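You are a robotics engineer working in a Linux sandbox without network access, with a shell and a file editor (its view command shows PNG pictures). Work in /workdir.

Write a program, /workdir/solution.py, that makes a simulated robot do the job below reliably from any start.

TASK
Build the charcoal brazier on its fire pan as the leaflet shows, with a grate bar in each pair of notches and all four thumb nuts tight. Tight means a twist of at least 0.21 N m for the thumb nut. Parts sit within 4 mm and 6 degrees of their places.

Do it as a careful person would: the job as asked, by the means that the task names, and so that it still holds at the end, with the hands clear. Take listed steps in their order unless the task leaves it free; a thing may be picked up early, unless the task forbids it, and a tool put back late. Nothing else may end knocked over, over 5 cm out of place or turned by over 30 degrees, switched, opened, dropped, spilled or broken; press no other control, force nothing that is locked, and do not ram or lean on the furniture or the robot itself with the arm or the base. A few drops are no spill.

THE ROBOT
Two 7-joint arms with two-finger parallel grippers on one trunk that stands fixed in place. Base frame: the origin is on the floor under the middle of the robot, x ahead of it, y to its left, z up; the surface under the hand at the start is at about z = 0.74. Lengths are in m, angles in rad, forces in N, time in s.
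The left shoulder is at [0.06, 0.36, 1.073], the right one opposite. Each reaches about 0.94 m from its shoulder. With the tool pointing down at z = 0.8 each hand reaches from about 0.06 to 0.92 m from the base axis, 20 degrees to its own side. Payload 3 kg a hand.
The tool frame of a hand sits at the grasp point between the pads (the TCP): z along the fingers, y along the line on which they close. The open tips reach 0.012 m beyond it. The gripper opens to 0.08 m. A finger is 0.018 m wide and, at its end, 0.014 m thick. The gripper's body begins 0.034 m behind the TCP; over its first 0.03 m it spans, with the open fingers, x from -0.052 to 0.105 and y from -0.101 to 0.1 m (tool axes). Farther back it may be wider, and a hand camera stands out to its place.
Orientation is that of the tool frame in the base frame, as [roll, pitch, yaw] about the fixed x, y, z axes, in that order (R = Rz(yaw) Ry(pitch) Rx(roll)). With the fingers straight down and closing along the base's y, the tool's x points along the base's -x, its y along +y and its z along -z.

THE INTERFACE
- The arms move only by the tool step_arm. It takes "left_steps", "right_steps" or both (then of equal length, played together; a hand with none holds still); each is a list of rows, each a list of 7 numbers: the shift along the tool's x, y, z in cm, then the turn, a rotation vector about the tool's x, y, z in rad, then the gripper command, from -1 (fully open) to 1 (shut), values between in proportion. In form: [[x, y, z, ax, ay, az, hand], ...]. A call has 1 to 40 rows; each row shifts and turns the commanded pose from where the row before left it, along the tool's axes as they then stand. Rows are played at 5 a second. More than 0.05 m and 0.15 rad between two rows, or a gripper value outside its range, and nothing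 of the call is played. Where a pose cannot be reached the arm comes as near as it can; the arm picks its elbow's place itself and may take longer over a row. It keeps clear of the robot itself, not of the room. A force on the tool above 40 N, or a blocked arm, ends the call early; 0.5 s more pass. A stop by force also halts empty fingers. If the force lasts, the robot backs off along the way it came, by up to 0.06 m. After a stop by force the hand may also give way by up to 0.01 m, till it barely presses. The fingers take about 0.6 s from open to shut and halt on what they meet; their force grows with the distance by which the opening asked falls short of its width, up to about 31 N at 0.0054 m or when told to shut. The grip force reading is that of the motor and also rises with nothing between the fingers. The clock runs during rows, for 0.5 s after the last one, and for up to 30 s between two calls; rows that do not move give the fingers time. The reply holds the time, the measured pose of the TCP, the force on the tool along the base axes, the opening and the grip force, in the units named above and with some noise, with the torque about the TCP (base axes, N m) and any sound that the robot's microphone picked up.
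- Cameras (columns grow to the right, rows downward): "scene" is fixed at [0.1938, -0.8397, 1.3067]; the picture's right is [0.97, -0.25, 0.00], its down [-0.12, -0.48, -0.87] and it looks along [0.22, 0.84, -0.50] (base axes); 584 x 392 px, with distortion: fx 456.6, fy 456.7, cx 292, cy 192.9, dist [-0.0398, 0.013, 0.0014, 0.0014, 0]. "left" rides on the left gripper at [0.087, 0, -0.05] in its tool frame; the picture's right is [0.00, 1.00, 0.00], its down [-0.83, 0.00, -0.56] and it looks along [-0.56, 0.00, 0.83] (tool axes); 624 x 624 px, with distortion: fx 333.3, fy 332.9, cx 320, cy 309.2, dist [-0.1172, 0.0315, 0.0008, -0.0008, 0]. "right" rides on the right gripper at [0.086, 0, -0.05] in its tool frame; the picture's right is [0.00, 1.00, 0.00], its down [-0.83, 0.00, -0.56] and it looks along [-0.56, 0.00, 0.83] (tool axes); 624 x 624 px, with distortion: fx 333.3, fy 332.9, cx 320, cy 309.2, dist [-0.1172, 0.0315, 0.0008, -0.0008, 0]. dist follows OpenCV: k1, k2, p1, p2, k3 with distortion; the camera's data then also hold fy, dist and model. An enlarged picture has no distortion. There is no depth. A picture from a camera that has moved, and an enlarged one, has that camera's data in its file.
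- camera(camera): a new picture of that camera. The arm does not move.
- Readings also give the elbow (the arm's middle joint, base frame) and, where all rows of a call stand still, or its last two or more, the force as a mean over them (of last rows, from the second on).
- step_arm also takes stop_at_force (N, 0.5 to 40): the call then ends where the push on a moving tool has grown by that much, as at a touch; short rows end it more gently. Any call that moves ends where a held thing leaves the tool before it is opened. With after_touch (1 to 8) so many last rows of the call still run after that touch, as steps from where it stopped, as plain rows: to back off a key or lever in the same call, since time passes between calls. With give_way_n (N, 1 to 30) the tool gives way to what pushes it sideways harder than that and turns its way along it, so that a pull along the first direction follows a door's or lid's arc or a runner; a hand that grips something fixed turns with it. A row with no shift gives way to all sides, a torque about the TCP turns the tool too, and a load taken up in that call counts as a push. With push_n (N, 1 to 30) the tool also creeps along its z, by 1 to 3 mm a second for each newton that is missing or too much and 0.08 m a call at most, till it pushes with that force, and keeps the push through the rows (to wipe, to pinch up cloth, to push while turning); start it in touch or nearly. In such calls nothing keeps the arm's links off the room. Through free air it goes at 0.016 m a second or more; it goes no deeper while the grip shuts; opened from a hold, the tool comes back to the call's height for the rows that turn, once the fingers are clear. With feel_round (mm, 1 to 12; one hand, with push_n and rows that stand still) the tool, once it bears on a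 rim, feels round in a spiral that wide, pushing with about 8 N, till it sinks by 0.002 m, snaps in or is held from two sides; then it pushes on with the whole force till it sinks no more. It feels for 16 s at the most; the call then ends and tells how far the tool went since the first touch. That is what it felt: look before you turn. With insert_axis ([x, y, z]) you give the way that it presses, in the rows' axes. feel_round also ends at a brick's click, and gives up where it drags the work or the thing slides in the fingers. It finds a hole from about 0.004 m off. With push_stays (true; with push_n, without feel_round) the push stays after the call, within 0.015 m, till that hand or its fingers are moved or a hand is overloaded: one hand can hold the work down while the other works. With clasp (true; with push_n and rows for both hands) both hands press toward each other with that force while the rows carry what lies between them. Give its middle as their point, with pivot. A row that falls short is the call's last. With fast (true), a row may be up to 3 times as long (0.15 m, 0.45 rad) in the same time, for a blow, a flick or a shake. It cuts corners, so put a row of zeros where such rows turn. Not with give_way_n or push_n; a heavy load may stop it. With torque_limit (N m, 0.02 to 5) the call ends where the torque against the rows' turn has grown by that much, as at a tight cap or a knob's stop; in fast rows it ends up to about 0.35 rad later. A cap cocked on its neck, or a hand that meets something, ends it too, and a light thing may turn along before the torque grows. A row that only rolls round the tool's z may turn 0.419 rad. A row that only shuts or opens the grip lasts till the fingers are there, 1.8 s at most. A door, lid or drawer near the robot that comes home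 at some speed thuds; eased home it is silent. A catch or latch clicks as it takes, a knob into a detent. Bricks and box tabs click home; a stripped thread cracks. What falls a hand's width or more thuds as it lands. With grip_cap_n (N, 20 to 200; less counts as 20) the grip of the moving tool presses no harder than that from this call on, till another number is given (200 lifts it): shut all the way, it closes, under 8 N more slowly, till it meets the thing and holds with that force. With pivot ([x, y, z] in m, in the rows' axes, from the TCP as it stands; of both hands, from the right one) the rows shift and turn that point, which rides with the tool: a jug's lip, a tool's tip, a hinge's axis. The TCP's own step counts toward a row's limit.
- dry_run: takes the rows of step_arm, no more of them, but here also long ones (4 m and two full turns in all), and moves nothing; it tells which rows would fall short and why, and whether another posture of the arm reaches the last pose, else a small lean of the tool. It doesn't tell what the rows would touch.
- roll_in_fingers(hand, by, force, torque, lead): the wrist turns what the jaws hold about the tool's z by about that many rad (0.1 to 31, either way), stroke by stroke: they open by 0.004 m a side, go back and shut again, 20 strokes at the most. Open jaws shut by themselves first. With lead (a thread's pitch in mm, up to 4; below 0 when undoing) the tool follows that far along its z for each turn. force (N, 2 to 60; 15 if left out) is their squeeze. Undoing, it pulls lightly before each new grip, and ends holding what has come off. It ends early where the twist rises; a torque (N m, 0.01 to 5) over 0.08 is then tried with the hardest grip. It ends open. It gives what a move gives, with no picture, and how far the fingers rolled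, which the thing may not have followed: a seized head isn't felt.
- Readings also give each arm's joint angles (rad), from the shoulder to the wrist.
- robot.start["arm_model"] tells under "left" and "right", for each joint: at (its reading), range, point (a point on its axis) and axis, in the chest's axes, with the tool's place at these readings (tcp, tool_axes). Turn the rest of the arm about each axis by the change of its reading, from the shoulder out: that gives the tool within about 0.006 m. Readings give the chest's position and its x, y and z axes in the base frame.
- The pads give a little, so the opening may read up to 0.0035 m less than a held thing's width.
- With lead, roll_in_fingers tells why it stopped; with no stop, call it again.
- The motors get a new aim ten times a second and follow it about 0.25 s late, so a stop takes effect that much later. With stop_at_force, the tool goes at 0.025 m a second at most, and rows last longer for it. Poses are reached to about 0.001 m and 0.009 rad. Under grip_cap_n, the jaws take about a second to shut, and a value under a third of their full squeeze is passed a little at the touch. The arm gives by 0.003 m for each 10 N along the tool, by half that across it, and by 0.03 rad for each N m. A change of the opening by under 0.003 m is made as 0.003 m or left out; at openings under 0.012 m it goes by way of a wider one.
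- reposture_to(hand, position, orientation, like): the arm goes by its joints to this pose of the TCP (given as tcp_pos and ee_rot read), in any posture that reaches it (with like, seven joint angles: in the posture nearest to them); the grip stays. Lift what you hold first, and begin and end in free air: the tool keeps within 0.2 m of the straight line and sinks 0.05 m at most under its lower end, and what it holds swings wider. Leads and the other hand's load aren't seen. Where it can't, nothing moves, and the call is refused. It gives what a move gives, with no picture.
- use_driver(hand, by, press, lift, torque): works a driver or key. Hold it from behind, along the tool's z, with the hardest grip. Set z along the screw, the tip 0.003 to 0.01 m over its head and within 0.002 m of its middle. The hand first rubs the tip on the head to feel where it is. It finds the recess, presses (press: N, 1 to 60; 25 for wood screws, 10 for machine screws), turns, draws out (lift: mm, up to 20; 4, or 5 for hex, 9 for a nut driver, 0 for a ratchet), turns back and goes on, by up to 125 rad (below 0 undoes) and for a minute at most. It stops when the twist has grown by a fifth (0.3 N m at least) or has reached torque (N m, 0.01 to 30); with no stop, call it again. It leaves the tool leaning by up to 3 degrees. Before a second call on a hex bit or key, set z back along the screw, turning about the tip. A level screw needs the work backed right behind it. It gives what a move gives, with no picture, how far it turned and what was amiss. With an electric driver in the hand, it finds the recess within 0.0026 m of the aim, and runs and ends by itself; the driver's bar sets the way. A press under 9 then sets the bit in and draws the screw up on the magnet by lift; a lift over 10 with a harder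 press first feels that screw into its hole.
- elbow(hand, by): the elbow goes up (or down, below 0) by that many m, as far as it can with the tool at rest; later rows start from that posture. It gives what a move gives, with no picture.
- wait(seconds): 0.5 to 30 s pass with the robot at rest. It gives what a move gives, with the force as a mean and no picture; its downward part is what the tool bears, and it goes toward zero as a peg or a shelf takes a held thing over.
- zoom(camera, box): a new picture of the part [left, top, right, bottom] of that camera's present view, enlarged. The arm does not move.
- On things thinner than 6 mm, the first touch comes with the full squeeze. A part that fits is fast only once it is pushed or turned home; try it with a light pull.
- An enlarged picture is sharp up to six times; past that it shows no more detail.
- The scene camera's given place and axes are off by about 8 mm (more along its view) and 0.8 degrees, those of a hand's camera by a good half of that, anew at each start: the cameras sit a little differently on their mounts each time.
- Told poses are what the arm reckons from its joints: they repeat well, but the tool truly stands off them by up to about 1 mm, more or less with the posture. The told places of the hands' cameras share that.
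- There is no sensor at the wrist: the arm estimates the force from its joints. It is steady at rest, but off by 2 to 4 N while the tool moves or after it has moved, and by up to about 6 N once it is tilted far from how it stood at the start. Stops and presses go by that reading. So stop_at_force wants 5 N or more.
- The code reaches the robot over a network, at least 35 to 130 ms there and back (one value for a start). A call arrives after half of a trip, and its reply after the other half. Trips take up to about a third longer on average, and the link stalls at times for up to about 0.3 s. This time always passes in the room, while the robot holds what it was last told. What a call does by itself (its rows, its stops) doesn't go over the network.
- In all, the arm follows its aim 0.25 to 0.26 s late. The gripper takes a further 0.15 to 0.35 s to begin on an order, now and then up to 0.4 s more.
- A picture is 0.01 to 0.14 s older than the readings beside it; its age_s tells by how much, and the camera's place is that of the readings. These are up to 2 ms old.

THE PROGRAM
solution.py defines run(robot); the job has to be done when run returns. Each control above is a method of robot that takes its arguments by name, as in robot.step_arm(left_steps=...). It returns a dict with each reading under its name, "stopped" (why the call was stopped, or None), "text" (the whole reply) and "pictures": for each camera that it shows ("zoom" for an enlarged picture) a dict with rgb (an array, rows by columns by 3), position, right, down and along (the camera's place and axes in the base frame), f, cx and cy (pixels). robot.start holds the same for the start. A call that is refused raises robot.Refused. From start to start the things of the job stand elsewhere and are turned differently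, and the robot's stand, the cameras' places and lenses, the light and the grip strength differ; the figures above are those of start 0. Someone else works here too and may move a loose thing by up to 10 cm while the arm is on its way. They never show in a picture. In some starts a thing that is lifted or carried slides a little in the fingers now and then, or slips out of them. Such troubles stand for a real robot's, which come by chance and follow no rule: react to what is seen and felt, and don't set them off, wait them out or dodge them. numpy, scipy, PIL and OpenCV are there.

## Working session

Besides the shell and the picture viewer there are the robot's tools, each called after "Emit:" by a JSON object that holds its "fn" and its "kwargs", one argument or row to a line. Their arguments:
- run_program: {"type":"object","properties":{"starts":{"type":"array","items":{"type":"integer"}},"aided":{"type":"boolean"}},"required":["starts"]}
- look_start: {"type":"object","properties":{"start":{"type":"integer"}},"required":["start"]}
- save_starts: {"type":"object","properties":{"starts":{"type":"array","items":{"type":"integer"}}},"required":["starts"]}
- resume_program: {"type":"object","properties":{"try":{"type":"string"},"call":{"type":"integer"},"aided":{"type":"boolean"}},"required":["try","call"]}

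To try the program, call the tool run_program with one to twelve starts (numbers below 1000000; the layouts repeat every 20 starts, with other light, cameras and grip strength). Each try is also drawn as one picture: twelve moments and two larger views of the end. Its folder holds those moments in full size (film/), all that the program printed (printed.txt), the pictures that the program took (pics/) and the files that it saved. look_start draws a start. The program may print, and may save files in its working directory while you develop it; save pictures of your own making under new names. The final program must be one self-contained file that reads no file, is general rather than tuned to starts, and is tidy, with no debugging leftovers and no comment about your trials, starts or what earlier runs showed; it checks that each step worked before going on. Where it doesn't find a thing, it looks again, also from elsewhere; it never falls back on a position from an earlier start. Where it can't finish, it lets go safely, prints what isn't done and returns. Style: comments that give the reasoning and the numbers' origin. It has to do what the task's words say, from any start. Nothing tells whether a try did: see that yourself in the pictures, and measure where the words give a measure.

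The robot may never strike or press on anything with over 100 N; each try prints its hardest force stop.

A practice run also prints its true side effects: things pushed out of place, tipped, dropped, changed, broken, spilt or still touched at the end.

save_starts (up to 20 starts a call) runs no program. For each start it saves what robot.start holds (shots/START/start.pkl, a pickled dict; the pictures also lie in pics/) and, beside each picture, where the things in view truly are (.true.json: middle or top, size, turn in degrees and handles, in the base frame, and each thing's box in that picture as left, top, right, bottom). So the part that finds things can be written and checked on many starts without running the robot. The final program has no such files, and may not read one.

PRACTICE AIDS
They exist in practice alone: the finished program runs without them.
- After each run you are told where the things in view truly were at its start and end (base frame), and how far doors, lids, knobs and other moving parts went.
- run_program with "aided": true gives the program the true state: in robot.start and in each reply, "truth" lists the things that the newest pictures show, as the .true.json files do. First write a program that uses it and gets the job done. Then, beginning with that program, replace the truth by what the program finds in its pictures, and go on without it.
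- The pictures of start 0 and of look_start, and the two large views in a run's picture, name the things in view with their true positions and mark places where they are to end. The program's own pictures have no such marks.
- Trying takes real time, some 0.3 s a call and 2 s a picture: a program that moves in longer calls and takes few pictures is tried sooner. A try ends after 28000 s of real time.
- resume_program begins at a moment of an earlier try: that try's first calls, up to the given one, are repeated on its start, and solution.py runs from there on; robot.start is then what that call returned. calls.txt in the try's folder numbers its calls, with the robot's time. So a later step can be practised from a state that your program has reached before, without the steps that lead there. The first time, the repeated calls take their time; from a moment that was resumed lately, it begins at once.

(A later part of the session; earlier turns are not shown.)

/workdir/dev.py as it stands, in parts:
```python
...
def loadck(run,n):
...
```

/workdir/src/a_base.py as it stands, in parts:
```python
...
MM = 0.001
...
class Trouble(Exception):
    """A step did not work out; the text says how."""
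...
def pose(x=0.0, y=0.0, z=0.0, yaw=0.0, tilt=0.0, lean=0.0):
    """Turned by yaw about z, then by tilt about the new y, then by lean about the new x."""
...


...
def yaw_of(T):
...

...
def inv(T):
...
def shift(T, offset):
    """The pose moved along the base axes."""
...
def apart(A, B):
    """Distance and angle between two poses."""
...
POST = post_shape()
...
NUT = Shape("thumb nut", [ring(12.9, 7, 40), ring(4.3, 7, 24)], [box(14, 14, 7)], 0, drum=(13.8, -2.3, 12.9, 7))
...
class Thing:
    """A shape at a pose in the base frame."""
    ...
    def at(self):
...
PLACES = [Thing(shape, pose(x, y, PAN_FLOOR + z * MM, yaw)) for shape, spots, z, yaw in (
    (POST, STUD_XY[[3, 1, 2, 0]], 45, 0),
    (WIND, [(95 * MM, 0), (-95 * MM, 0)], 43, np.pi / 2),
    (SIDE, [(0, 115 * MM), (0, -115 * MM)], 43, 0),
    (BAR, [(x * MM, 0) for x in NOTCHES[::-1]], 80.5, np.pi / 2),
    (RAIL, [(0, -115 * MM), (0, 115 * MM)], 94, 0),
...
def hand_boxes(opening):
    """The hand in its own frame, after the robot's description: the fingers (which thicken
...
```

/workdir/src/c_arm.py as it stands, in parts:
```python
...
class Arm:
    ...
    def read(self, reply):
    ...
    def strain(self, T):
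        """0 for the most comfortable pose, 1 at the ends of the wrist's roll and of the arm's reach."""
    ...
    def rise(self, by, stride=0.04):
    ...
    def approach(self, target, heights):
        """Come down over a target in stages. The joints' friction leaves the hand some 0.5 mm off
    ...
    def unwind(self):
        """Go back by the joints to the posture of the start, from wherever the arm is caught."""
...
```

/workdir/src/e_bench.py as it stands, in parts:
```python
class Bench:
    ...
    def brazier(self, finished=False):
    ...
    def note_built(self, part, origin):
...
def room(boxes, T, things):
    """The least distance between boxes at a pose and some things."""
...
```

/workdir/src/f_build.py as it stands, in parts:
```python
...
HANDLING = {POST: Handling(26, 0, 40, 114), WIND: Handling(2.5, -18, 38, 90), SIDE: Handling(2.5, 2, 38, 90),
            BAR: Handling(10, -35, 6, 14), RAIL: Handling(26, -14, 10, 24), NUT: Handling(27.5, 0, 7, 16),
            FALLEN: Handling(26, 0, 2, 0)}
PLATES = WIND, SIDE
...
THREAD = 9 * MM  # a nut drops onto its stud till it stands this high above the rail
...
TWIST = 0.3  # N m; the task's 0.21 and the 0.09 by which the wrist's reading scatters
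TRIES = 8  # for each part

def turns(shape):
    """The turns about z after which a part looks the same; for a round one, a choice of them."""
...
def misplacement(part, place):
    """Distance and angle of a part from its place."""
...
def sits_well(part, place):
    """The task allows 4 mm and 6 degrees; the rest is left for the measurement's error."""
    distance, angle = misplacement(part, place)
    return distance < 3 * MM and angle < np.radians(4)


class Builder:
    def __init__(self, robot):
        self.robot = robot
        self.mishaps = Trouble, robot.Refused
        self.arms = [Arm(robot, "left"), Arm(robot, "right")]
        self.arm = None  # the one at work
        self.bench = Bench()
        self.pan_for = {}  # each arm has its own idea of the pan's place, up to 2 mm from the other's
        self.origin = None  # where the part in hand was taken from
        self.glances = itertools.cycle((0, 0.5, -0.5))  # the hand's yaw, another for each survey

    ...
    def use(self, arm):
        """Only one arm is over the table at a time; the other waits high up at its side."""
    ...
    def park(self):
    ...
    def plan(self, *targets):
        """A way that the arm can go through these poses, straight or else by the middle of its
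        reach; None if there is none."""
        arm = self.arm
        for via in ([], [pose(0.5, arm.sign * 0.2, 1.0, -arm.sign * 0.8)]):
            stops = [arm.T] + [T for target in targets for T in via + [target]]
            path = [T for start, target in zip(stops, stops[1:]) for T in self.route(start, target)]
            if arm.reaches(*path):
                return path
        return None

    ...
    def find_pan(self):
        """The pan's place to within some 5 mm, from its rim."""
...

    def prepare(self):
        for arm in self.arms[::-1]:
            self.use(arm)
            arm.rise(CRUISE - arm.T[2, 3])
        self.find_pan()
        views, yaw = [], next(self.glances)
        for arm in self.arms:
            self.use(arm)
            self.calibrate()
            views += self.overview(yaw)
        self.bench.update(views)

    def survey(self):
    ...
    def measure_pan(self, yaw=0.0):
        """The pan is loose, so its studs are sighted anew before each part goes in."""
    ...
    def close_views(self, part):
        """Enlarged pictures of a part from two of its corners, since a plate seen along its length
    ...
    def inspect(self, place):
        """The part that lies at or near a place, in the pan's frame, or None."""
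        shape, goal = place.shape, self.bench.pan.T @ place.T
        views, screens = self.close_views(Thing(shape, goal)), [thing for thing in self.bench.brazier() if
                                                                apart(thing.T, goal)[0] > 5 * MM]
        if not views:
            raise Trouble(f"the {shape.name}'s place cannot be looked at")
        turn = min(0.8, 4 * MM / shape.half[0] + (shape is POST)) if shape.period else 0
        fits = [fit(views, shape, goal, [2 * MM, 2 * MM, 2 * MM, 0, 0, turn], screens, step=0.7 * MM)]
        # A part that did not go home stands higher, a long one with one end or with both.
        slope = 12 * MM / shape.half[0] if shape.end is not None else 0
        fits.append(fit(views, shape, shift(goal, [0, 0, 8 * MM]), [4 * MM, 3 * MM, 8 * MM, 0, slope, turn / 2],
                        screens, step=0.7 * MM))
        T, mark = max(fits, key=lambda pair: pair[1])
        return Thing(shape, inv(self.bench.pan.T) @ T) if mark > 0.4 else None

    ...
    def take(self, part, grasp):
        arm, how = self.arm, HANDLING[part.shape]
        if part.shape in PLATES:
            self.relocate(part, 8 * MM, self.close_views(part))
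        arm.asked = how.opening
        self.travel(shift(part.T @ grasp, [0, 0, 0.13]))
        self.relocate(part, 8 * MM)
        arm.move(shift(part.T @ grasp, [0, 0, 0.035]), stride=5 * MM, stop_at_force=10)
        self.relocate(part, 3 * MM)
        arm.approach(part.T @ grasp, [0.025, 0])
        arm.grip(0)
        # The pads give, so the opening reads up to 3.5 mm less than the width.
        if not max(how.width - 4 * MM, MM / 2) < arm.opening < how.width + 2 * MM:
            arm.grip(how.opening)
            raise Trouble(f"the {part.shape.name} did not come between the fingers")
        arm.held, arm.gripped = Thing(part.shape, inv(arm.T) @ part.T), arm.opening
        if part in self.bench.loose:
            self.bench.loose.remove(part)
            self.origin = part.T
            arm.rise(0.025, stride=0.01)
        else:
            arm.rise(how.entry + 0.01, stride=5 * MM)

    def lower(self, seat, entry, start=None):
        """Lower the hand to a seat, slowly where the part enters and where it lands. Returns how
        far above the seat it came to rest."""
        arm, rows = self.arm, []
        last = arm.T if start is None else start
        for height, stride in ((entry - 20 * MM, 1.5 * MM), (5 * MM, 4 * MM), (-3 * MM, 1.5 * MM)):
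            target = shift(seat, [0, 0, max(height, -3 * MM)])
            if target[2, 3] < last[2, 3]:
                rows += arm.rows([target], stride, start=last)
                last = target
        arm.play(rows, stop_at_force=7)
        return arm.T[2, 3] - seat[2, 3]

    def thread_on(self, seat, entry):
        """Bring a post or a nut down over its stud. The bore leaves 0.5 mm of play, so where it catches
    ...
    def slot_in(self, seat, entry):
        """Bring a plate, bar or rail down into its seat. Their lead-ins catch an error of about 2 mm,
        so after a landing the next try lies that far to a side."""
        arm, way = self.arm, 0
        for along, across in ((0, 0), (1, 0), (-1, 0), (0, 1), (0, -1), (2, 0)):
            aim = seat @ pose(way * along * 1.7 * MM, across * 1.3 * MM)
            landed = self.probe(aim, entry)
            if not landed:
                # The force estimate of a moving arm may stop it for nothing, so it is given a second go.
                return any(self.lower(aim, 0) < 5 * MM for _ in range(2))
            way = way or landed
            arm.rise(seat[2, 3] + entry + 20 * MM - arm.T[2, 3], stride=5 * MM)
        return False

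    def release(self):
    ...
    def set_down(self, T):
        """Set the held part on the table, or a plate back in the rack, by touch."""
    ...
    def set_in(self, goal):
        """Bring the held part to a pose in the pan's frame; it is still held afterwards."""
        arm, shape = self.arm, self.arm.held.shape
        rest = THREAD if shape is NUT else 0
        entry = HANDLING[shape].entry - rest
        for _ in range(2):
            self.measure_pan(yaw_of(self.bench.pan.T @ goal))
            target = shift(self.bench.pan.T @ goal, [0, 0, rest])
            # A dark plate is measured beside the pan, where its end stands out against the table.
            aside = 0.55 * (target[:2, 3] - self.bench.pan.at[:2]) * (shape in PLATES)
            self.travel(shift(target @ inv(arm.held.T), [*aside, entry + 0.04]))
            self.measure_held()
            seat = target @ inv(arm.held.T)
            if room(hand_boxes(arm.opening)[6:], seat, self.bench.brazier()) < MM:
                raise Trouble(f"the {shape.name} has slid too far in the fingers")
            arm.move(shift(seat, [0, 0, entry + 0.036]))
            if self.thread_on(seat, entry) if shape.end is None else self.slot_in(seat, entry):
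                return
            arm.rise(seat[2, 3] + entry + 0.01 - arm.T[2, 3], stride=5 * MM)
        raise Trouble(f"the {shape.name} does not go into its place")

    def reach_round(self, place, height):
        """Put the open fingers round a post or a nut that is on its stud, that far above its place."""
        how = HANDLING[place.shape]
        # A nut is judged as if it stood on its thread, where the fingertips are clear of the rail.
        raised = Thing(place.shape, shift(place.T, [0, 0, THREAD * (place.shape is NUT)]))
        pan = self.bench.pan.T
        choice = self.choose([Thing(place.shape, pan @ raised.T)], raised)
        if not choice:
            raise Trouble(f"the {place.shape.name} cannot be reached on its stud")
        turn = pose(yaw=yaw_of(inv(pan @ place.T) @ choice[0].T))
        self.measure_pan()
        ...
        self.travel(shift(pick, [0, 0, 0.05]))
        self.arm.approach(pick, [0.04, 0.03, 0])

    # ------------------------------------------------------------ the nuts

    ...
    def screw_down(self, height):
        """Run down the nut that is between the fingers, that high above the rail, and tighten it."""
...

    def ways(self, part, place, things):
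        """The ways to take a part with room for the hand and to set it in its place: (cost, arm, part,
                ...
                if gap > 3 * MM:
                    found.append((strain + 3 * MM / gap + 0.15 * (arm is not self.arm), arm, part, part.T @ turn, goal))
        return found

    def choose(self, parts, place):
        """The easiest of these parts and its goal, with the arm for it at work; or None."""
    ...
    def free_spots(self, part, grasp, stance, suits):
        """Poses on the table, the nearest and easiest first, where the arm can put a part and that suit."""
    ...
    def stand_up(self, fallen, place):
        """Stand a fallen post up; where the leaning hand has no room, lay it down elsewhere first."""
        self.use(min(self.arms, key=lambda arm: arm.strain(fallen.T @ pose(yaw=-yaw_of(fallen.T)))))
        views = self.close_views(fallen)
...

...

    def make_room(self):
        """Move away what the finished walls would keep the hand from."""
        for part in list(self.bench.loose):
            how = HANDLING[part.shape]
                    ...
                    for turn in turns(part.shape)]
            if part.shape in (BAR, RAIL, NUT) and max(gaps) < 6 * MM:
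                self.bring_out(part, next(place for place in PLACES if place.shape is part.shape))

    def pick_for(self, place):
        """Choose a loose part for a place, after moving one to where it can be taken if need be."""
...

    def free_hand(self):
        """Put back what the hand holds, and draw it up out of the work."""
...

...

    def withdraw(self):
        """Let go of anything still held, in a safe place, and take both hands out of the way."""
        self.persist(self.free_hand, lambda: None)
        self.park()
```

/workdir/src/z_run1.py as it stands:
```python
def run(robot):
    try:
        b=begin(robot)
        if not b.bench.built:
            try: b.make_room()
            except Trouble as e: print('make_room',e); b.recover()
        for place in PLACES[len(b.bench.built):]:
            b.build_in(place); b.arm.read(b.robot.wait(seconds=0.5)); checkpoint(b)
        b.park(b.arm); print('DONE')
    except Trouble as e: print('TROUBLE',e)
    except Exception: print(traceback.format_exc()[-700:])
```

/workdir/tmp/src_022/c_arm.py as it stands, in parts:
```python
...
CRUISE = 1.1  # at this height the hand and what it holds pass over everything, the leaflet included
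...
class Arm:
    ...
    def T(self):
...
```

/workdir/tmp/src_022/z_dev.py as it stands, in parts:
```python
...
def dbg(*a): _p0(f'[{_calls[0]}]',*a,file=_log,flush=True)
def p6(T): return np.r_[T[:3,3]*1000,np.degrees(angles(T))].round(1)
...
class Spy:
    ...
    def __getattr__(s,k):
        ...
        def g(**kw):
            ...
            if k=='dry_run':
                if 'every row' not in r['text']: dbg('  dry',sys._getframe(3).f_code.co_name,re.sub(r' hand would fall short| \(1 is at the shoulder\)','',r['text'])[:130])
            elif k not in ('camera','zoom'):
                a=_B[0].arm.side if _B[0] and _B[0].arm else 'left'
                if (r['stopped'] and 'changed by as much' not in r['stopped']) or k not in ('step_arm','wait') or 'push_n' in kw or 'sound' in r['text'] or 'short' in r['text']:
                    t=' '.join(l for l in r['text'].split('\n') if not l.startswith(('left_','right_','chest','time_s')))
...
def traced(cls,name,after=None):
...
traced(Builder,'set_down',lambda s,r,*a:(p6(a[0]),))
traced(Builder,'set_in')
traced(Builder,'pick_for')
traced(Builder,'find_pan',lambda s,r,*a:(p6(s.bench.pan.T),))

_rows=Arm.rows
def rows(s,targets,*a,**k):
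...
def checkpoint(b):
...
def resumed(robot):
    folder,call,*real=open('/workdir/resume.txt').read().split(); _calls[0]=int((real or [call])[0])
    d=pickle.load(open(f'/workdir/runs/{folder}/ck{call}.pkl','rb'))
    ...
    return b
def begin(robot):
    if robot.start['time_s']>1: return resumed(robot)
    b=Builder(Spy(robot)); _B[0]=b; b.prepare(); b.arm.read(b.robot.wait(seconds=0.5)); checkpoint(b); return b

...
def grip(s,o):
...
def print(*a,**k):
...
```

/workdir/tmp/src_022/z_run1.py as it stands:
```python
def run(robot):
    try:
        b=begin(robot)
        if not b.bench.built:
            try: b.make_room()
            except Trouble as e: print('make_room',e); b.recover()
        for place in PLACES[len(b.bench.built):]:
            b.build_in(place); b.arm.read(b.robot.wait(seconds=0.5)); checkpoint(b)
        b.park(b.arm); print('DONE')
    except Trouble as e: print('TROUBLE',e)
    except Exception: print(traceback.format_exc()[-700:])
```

```bash
cd /workdir && python3 - <<'EOF'
p='/workdir/src/f_build.py'; s=open(p).read()
def rep(a,b):
    global s
    assert s.count(a)==1,(s.count(a),a)
    s=s.replace(a,b)
rep('''        self.mishaps = Trouble, robot.Refused
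''','')
rep('''        self.glances =''','''        self.misses = []  # the poses of parts that were reached for in vain
        self.glances =''')
rep('''        arm, how = self.arm, HANDLING[part.shape]
        if part.shape in PLATES:
''','''        arm, how = self.arm, HANDLING[part.shape]
        self.misses.append(part.T)
        if part.shape in PLATES:
''')
rep('''        arm.held, arm.gripped = Thing(part.shape, inv(arm.T) @ part.T), arm.opening
''','''        arm.held, arm.gripped = Thing(part.shape, inv(arm.T) @ part.T), arm.opening
        self.misses.pop()
''')
rep('''        """Lower the hand to a seat, slowly where the part enters and where it lands. Returns how
        far above the seat it came to rest."""
        arm, rows = self.arm, []
        last = arm.T if start is None else start
''','''        """Lower the hand to a seat, slowly where the part enters and where it lands; without a start
        from approach, straight down. Returns how far above the seat it came to rest."""
        arm, rows, last = self.arm, [], start
        if start is None:
            last, seat = arm.T, shift(arm.T, [0, 0, seat[2, 3] - arm.T[2, 3]])
''')
rep('''        entry = HANDLING[shape].entry - rest
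''','''        entry = HANDLING[shape].entry - rest
        insert = self.thread_on if shape in (POST, NUT) else self.slot_in
''')
rep("if self.thread_on(seat, entry) if shape.end is None else self.slot_in(seat, entry):","if insert(seat, entry):")
rep('''that far above its place."""
        how''','''that far above its place.
        Returns whether there is room for that."""
        how''')
rep('''            raise Trouble(f"the {place.shape.name} cannot be reached on its stud")
''','''            return False
''')
rep('''        self.arm.approach(pick, [0.04, 0.03, 0])
''','''        self.arm.approach(pick, [0.04, 0.03, 0])
        return True
''')
rep('''    def ways(self, part, place, things):''','''    def doubt(self, T):
        """How often a part there was reached for in vain; twice as much counts if it was the same way round."""
        return sum(1 + (angle < 0.2) for distance, angle in (apart(T, miss) for miss in self.misses) if distance < 0.015)

    def ways(self, part, place, things):''')
rep('''                    found.append((strain + 3 * MM / gap + 0.15 * (arm is not self.arm), arm, part, part.T @ turn, goal))''',
'''                    cost = strain + 3 * MM / gap + 0.15 * (arm is not self.arm) + 0.15 * self.doubt(part.T @ turn)
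                    found.append((cost, arm, part, part.T @ turn, goal))''')
rep("self.use(min(self.arms, key=lambda arm: arm.strain(fallen.T @ pose(yaw=-yaw_of(fallen.T)))))","self.use(min(self.arms, key=lambda arm: arm.strain(pose(*fallen.at))))")
rep("and max(gaps) < 6 * MM:","and max(gaps) < 6 * MM and self.doubt(part.T) < 3:")
a=s.index("    def free_hand(self):")
s=s[:a]+'''    def put_back(self):
        """Return the held part to where it came from or, if this arm cannot, to a free spot."""
        shape, grasp = self.arm.held.shape, inv(self.arm.held.T)
        spots = [self.origin @ turn for turn in turns(shape)]
        if shape not in PLATES:
            spots += itertools.islice(self.free_spots(Thing(shape, self.origin), grasp, pose(z=shape.half[2]),
                                                      lambda T, things: True), 4)
        things, boxes = self.bench.things(), hand_boxes(HANDLING[shape].opening)
        self.set_down(next((T for T in spots if room(boxes, T @ grasp, things) > 2 * MM and self.plan(T @ grasp)), self.origin))

    def free_hand(self):
        """Let go, and draw the hand up out of the work."""
        arm = self.arm
        if arm.held:
            self.put_back()
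        if arm.asked == 0:
            arm.grip(arm.opening + 10 * MM)
        arm.rise(LOW + 0.03 - arm.T[2, 3], stride=0.01)
        if not self.plan(pose(0.5, arm.sign * 0.2, CRUISE)):
            arm.unwind()

    def recover(self):
        """Get the hand free and find out anew where everything is."""
        arm = self.arm
        self.free_hand()
        try:
            self.measure_pan()
        except Trouble:
            self.find_pan()
            self.measure_pan()
        self.survey()
        self.use(arm)

    def square_posts(self):
        """A plate that catches may twist the posts on their studs; the shutting fingers turn them back."""
        for place in PLACES[:4]:
            post = self.inspect(place)
            if post and misplacement(post, place)[1] > np.radians(2.5) and self.reach_round(place, 0):
                self.arm.grip(0)
                self.release()

    def fit_part(self, place, stray):
        """Set a part in its place: the stray one that lies there badly, else a loose one."""
        shape = place.shape
        if stray and shape is NUT:
            height = max(0, stray.at[2] - place.at[2])
            if not self.reach_round(place, height):
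                raise Trouble("the thumb nut cannot be reached on its stud")
            return self.screw_down(height)
        choice = self.choose([Thing(shape, self.bench.pan.T @ stray.T)], place) if stray else self.pick_for(place)
        if not choice:
            raise Trouble(f"the {shape.name} lies badly and cannot be taken again")
        part, goal = choice
        self.take(part, HANDLING[shape].grasp)
        self.set_in(goal)
        return self.screw_down(THREAD) if shape is NUT else self.release()

    def build_in(self, place, again=False):
        found = None
        if again:
            self.recover()
            if place.shape in PLATES:
                self.square_posts()
            found = self.inspect(place)
        # A nut may look right and yet not be tight.
        if not sits_well(found, place) or place.shape is NUT:
            self.fit_part(place, found)
            found = self.inspect(place)
        if not sits_well(found, place):
            raise Trouble(f"the {place.shape.name} does not sit in its place")
        self.bench.note_built(found, self.origin)

    def withdraw(self):
        self.free_hand()
        self.park()

    def persist(self, step, *arguments):
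        """Do a step, and do it again after a mishap; returns whether it worked out."""
        for attempt in range(TRIES):
            try:
                step(*arguments, again=attempt > 0)
                return True
            except (Trouble, self.robot.Refused) as trouble:
                print(f"Setback: {trouble}.")
        return False
'''
rep('''    def withdraw(self):
        self.free_hand()
        self.park()
''','''    def withdraw(self, again):
        """Leave the table with empty hands."""
        if again and not self.arm.held:
            self.arm.unwind()
        self.free_hand()
        self.park()
''')
rep("def build_in(self, place, again=False):","def build_in(self, place, again):")
rep('''    def prepare(self):
        for arm''','''    def prepare(self, again):
        """Find the pan, calibrate both cameras on it and find the parts."""
        if again:
            self.arm.unwind()
        for arm''')
rep('''    def make_room(self):
        """Move away what the finished walls would keep the hand from."""
''','''    def make_room(self, again):
        """Move away what the finished walls would keep the hand from."""
        if again:
            self.recover()
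''')
rep('''    distance, angle = misplacement(part, place)
    return distance''','''    if part is None:
        return False
    distance, angle = misplacement(part, place)
    return distance''')
rep('''        arm = self.arm
        width, arm.held = arm.gripped, None
        arm.grip(width + 10 * MM)
''','''        arm = self.arm
        arm.held = None
        arm.grip(arm.opening + 10 * MM)
''')
rep("TRIES = 8  # for each part","TRIES = 8  # for each step")
rep('''        views, screens = self.close_views(Thing(shape, goal)), [thing for thing in self.bench.brazier() if
                                                                apart(thing.T, goal)[0] > 5 * MM]
''','''        views = self.close_views(Thing(shape, goal))
        screens = [thing for thing in self.bench.brazier() if apart(thing.T, goal)[0] > 5 * MM]
''')
open(p,'w').write(s)

open('/workdir/src/y_run.py','w').write('''

def run(robot):
    builder = Builder(robot)
    if builder.persist(builder.prepare) and builder.persist(builder.make_room):
        for place in PLACES:
            if not builder.persist(builder.build_in, place):
                break
    if not builder.persist(builder.withdraw):
        print("Not done: the hand could not be got clear of the table.")
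    left = [place.shape.name for place in PLACES[len(builder.bench.built):]]
    if left:
        print("Not done. Still to be built in:", ", ".join(f"{left.count(name)} x {name}" for name in dict.fromkeys(left)))
    else:
        print("The brazier is built and its four nuts are tight.")
''')

open('/workdir/src/z_run1.py','w').write('''def run(robot):
    try:
        b=begin(robot)
        if robot.start['time_s']>1 and 'recover' in open('/workdir/resume.txt').read(): b.recover()
        if not b.bench.built: b.persist(b.make_room)
        for place in PLACES[len(b.bench.built):STOP]:
            if not b.persist(b.build_in,place): print('FAILED'); break
            b.arm.read(b.robot.wait(seconds=0.5)); checkpoint(b)
        b.persist(b.withdraw); print('END',len(b.bench.built))
    except Exception: print(traceback.format_exc()[-900:])
STOP=18
''')
p='/workdir/src/z_dev.py'; s=open(p).read()
rep("folder,call,*real=open('/workdir/resume.txt').read().split();","folder,call,*real=open('/workdir/resume.txt').read().replace('recover','').split();")
rep("b.prepare(); b.arm.read","b.persist(b.prepare); b.arm.read")
rep("traced(Builder,'set_in')","traced(Builder,'set_in')\ntraced(Builder,'probe',lambda s,r,*a:(r,round((s.arm.T[2,3]-a[0][2,3])*1000,1),s.arm.force))\ntraced(Builder,'stand_up',lambda s,r,*a:(r,p6(a[0].T)))\ntraced(Builder,'reach_round',lambda s,r,*a:(r,))\ntraced(Arm,'unwind')")
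rep("dbg('  dry',sys._getframe(3).f_code.co_name,","dbg('  dry',sys._getframe(4).f_code.co_name,")
rep("or 'short' in r['text']","or 'short' in r['text']")
open(p,'w').write(s)
EOF
cat src/y_run.py >/dev/null; echo "022_start6 168 232 recover" > resume.txt; sed -i 's/^STOP=18/STOP=4/' src/z_run1.py; ./build.sh "src/z_dev.py src/z_run1.py"; sed -n '229,234p' runs/022_start6/calls.txt; ./py - <<'EOF'
from dev import *
e,er=loadck('022_start6',168); print(len(e.built))
EOF
```

```text
1678 solution.py
229 297.8 s step_arm
230 299.4 s step_arm
231 301.0 s step_arm
232 304.3 s step_arm
233 308.8 s step_arm
234 308.9 s camera
1
```

```bash
cd /workdir && ls && wc -l src/*.py && cat resume.txt && cat build.sh && cat src/z_run1.py && cat src/z_dev.py
```

```text
ba0.py
ba1.py
build.sh
dev.py
lg.sh
lib0.py
lv.py
meas.py
mont.py
pics
py
resume.txt
runs
shots
solution.py
src
start0
t_col.py
t_det.py
t_pan.py
tl.py
tmp
  284 src/a_base.py
  216 src/b_vision.py
  209 src/c_arm.py
   68 src/d_find.py
   61 src/e_bench.py
  681 src/f_build.py
   15 src/y_run.py
  133 src/z_dev.py
   22 src/z_exp.py
   41 src/z_reach.py
   11 src/z_run1.py
   47 src/z_test.py
 1788 total
022_start6 168 232 recover
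#!/bin/bash
cd /workdir; cat src/[a-y]_*.py $1 > solution.py; python3 -c "import ast;ast.parse(open('solution.py').read())"; wc -l solution.py
def run(robot):
    try:
        b=begin(robot)
        if robot.start['time_s']>1 and 'recover' in open('/workdir/resume.txt').read(): b.recover()
        if not b.bench.built: b.persist(b.make_room)
        for place in PLACES[len(b.bench.built):STOP]:
            if not b.persist(b.build_in,place): print('FAILED'); break
            b.arm.read(b.robot.wait(seconds=0.5)); checkpoint(b)
        b.persist(b.withdraw); print('END',len(b.bench.built))
    except Exception: print(traceback.format_exc()[-900:])
STOP=4

# ---- development hooks
import re, pickle, time, os, sys, traceback
np.set_printoptions(precision=4, suppress=True, linewidth=200)
_gf=[0]; _log=open('dbg.txt','w'); _n=[0]; _B=[None]; _calls=[0]
_p0=print
def dbg(*a): _p0(f'[{_calls[0]}]',*a,file=_log,flush=True)
def p6(T): return np.r_[T[:3,3]*1000,np.degrees(angles(T))].round(1)
def dump(view): return dict(view.__dict__, arm=view.arm.side, fields={})
_fit=fit
def fit(views,shape,T,freedom,screens=(),about=None,step=MM):
    R,m=_fit(views,shape,T,freedom,screens,about,step)
    who=sys._getframe(1).f_code.co_name
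    quiet=who in ('sight_stud','fit_held')
    if who=='sight_stud' and sys._getframe(2).f_code.co_name!='calibrate': _marks.append(round(m,2))
    if who not in ('search','update','fit_held') and not (who=='sight_stud' and sys._getframe(2).f_code.co_name=='calibrate'):
        _n[0]+=1; A=T if about is None else about
        if not quiet: dbg(f'  fit#{_n[0]}',who,shape.name,f'{m:.2f}',p6(inv(A)@R@inv(T)@A))
        ims=[]
        for v in views[:3]:
            im=((v.rgb/255.)**0.75*255).astype(np.uint8); e=v.edges_of(shape,R,screens)
            for u,w in v.project(apply(R,e[:,:3])): cv2.circle(im,(int(u*16),int(w*16)),16,(0,255,255),-1,cv2.LINE_AA,4)
            ims.append(im)
        cv2.imwrite(f'fit{_n[0]:03d}.jpg',np.hstack(ims)[:,:,::-1])
        if m<0.6 or who=='inspect': pickle.dump(([dump(v) for v in views],shape.name,T,freedom,[(s.shape.name,s.T) for s in screens],about,step,R,m),open(f'fit{_n[0]:03d}.pkl','wb'))
    return R,m
class Spy:
    def __init__(s,r): s.r=r; s.start=r.start; s.Refused=r.Refused
    def __getattr__(s,k):
        f=getattr(s.r,k)
        def g(**kw):
            r=f(**kw); _calls[0]+=1
            if k=='step_arm' and _B[0] and _B[0].arm: _gf[0]=r.get(_B[0].arm.side+'_grasp_force')
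            if k=='dry_run':
                if 'every row' not in r['text']: dbg('  dry',sys._getframe(4).f_code.co_name,re.sub(r' hand would fall short| \(1 is at the shoulder\)','',r['text'])[:130])
            elif k not in ('camera','zoom'):
                a=_B[0].arm.side if _B[0] and _B[0].arm else 'left'
                if (r['stopped'] and 'changed by as much' not in r['stopped']) or k not in ('step_arm','wait') or 'push_n' in kw or 'sound' in r['text'] or 'short' in r['text']:
                    t=' '.join(l for l in r['text'].split('\n') if not l.startswith(('left_','right_','chest','time_s')))
                    t=re.sub(r'(left|right) joints allow a turn[^\]]*\]','',t).replace("the force on the tool changed by as much as was asked; the commanded pose now lies on the row's line, as far along as the tool got",'FORCE')
                    dbg('  ',k,a,'p',np.array(r[a+'_tcp_pos']),'F',r[a+'_contact_force'],'w',r[a+'_width'],'|',t[:330])
            if r.get('truth') and k=='camera':
                _B[0].truth=r['truth']; a=_B[0].arm
                if a and a.held:
                    c=[t for t in r['truth'] if t['name'].split()[-1]==a.held.shape.name.split()[-1] and np.linalg.norm(t['centre']-a.T[:3,3])<0.08]
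                    if c: dbg('  true in hand',(apply(inv(a.told),c[0]['centre'])*1000).round(1),'tilt',c[0].get('tilt'))
            return r
        return g
def traced(cls,name,after=None):
    f=getattr(cls,name)
    def g(s,*a,**k):
        t0=time.process_time()
        try: r=f(s,*a,**k)
        except Trouble as e: dbg(name,'TROUBLE',e); raise
        dbg(name,*(after(s,r,*a) if after else ()),f'{time.process_time()-t0:.0f}s')
        return r
    setattr(cls,name,g)
traced(Builder,'calibrate',lambda s,r:(s.arm.side,p6(s.bench.pan.T),(s.arm.errors*1000).round(1)))
traced(Bench,'update',lambda s,r,v:([(t.shape.name[:7],*(t.at[:2]*1000).round().astype(int).tolist()) for t in s.loose],))
traced(Builder,'take',lambda s,r,p,g:(s.arm.side,p.shape.name,p6(p.T)[[0,1,3]],'w',s.arm.opening,'g',_gf[0],'F',s.arm.force,'q',s.arm.joints.round(1)))
_off=[]
def _lo(s,r,*a):
    o=list(_off); _off.clear(); return (round(r*1000,1),o,p6(inv(a[0])@s.arm.T),s.arm.force)
traced(Builder,'lower',_lo)
traced(Builder,'inspect',lambda s,r,*a:(r and p6(inv(a[0].T)@r.T),))
traced(Builder,'holds_fast',lambda s,r,*a:(r,))
traced(Builder,'shunt',lambda s,r,*a:(r,a[0].shape.name,p6(a[0].T)))
traced(Builder,'rake',lambda s,r,*a:(r,p6(a[0].T)))
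traced(Builder,'set_down',lambda s,r,*a:(p6(a[0]),))
traced(Builder,'set_in')
traced(Builder,'probe',lambda s,r,*a:(r,round((s.arm.T[2,3]-a[0][2,3])*1000,1),s.arm.force))
traced(Builder,'stand_up',lambda s,r,*a:(r,p6(a[0].T)))
traced(Builder,'reach_round',lambda s,r,*a:(r,))
traced(Arm,'unwind')
traced(Builder,'pick_for')
traced(Builder,'find_pan',lambda s,r,*a:(p6(s.bench.pan.T),))

_rows=Arm.rows
def rows(s,targets,*a,**k):
    s.aim=targets[-1]; return _rows(s,targets,*a,**k)
Arm.rows=rows
_play=Arm.play
def play(s,rows,**o):
    r=_play(s,rows,**o)
    if VERBOSE and s.held and sys._getframe(2).f_code.co_name=='approach': _off.append(p6(inv(s.aim)@s.T)[:2].tolist())
    return r
Arm.play=play
VERBOSE=False
SHAPES={x.name:x for x in (POST,WIND,SIDE,BAR,RAIL,NUT,STUD,PAN,RACK,LEAFLET)}
def _th(t): return None if t is None else (t.shape.name,t.T)
def _un(t): return None if t is None else Thing(SHAPES[t[0]],t[1])
def checkpoint(b):
    e=b.bench
    pickle.dump(dict(start={k:b.robot.start[k] for k in ('arm_model','chest position')},arms=[(a.errors,a.asked,b.pan_for.get(a)) for a in b.arms],arm=b.arms.index(b.arm),
      bench=([_th(t) for t in (e.pan,e.leaflet,e.rack)],[_th(t) for t in e.loose],[_th(t) for t in e.built],[i for i,x in enumerate(SLOTS) if any(x is y for y in e.slots)])),open(f'ck{_calls[0]}.pkl','wb'))
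    dbg('checkpoint',len(e.built))
def resumed(robot):
    folder,call,*real=open('/workdir/resume.txt').read().replace('recover','').split(); _calls[0]=int((real or [call])[0])
    d=pickle.load(open(f'/workdir/runs/{folder}/ck{call}.pkl','rb'))
    spy=Spy(robot); spy.start={**robot.start,**d['start']}
    b=Builder(spy); _B[0]=b
    for a,(er,asked,pan) in zip(b.arms,d['arms']): a.errors,a.asked,b.pan_for[a]=er,asked,pan
    b.arm=b.arms[d['arm']]; e=b.bench; x,l,bu,sl=d['bench']
    e.pan,e.leaflet,e.rack=[_un(t) for t in x]; e.loose=[_un(t) for t in l]; e.built=[_un(t) for t in bu]; e.slots=[SLOTS[i] for i in sl]
    return b
def begin(robot):
    if robot.start['time_s']>1: return resumed(robot)
    b=Builder(Spy(robot)); _B[0]=b; b.persist(b.prepare); b.arm.read(b.robot.wait(seconds=0.5)); checkpoint(b); return b

_marks=[]
def _pm(s,r,*a):
    m=list(_marks); _marks.clear(); return (p6(s.bench.pan.T)[[0,1,3]],m,f'#{_n[0]}')
traced(Builder,'measure_pan',_pm)
_fh=fit_held
def fit_held(views,shape,T,slide):
    R,m=_fh(views,shape,T,slide); _n[0]+=1
    dbg(f'  fit#{_n[0]} held',f'{m:.2f}',p6(T)[[0,2]],'->',p6(R))
    ims=[]
    for v in views:
        im=((v.rgb/255.)**0.75*255).astype(np.uint8); e=v.edges_of(shape,v.hand@R)
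        for u,w in v.project(apply(v.hand@R,e[:,:3])): cv2.circle(im,(int(u*16),int(w*16)),16,(0,255,255),-1,cv2.LINE_AA,4)
        ims.append(im)
    cv2.imwrite(f'fit{_n[0]:03d}.jpg',np.hstack(ims)[:,:,::-1])
    pickle.dump(([dump(v) for v in views],shape.name,T,slide,[],None,None,R,m),open(f'fit{_n[0]:03d}.pkl','wb'))
    return R,m

_grip=Arm.grip
def grip(s,o):
    r=_grip(s,o); return r
_print=print
def print(*a,**k):
    if 'file' not in k: dbg('PRINT',*a)
    _print(*a,**k)
```

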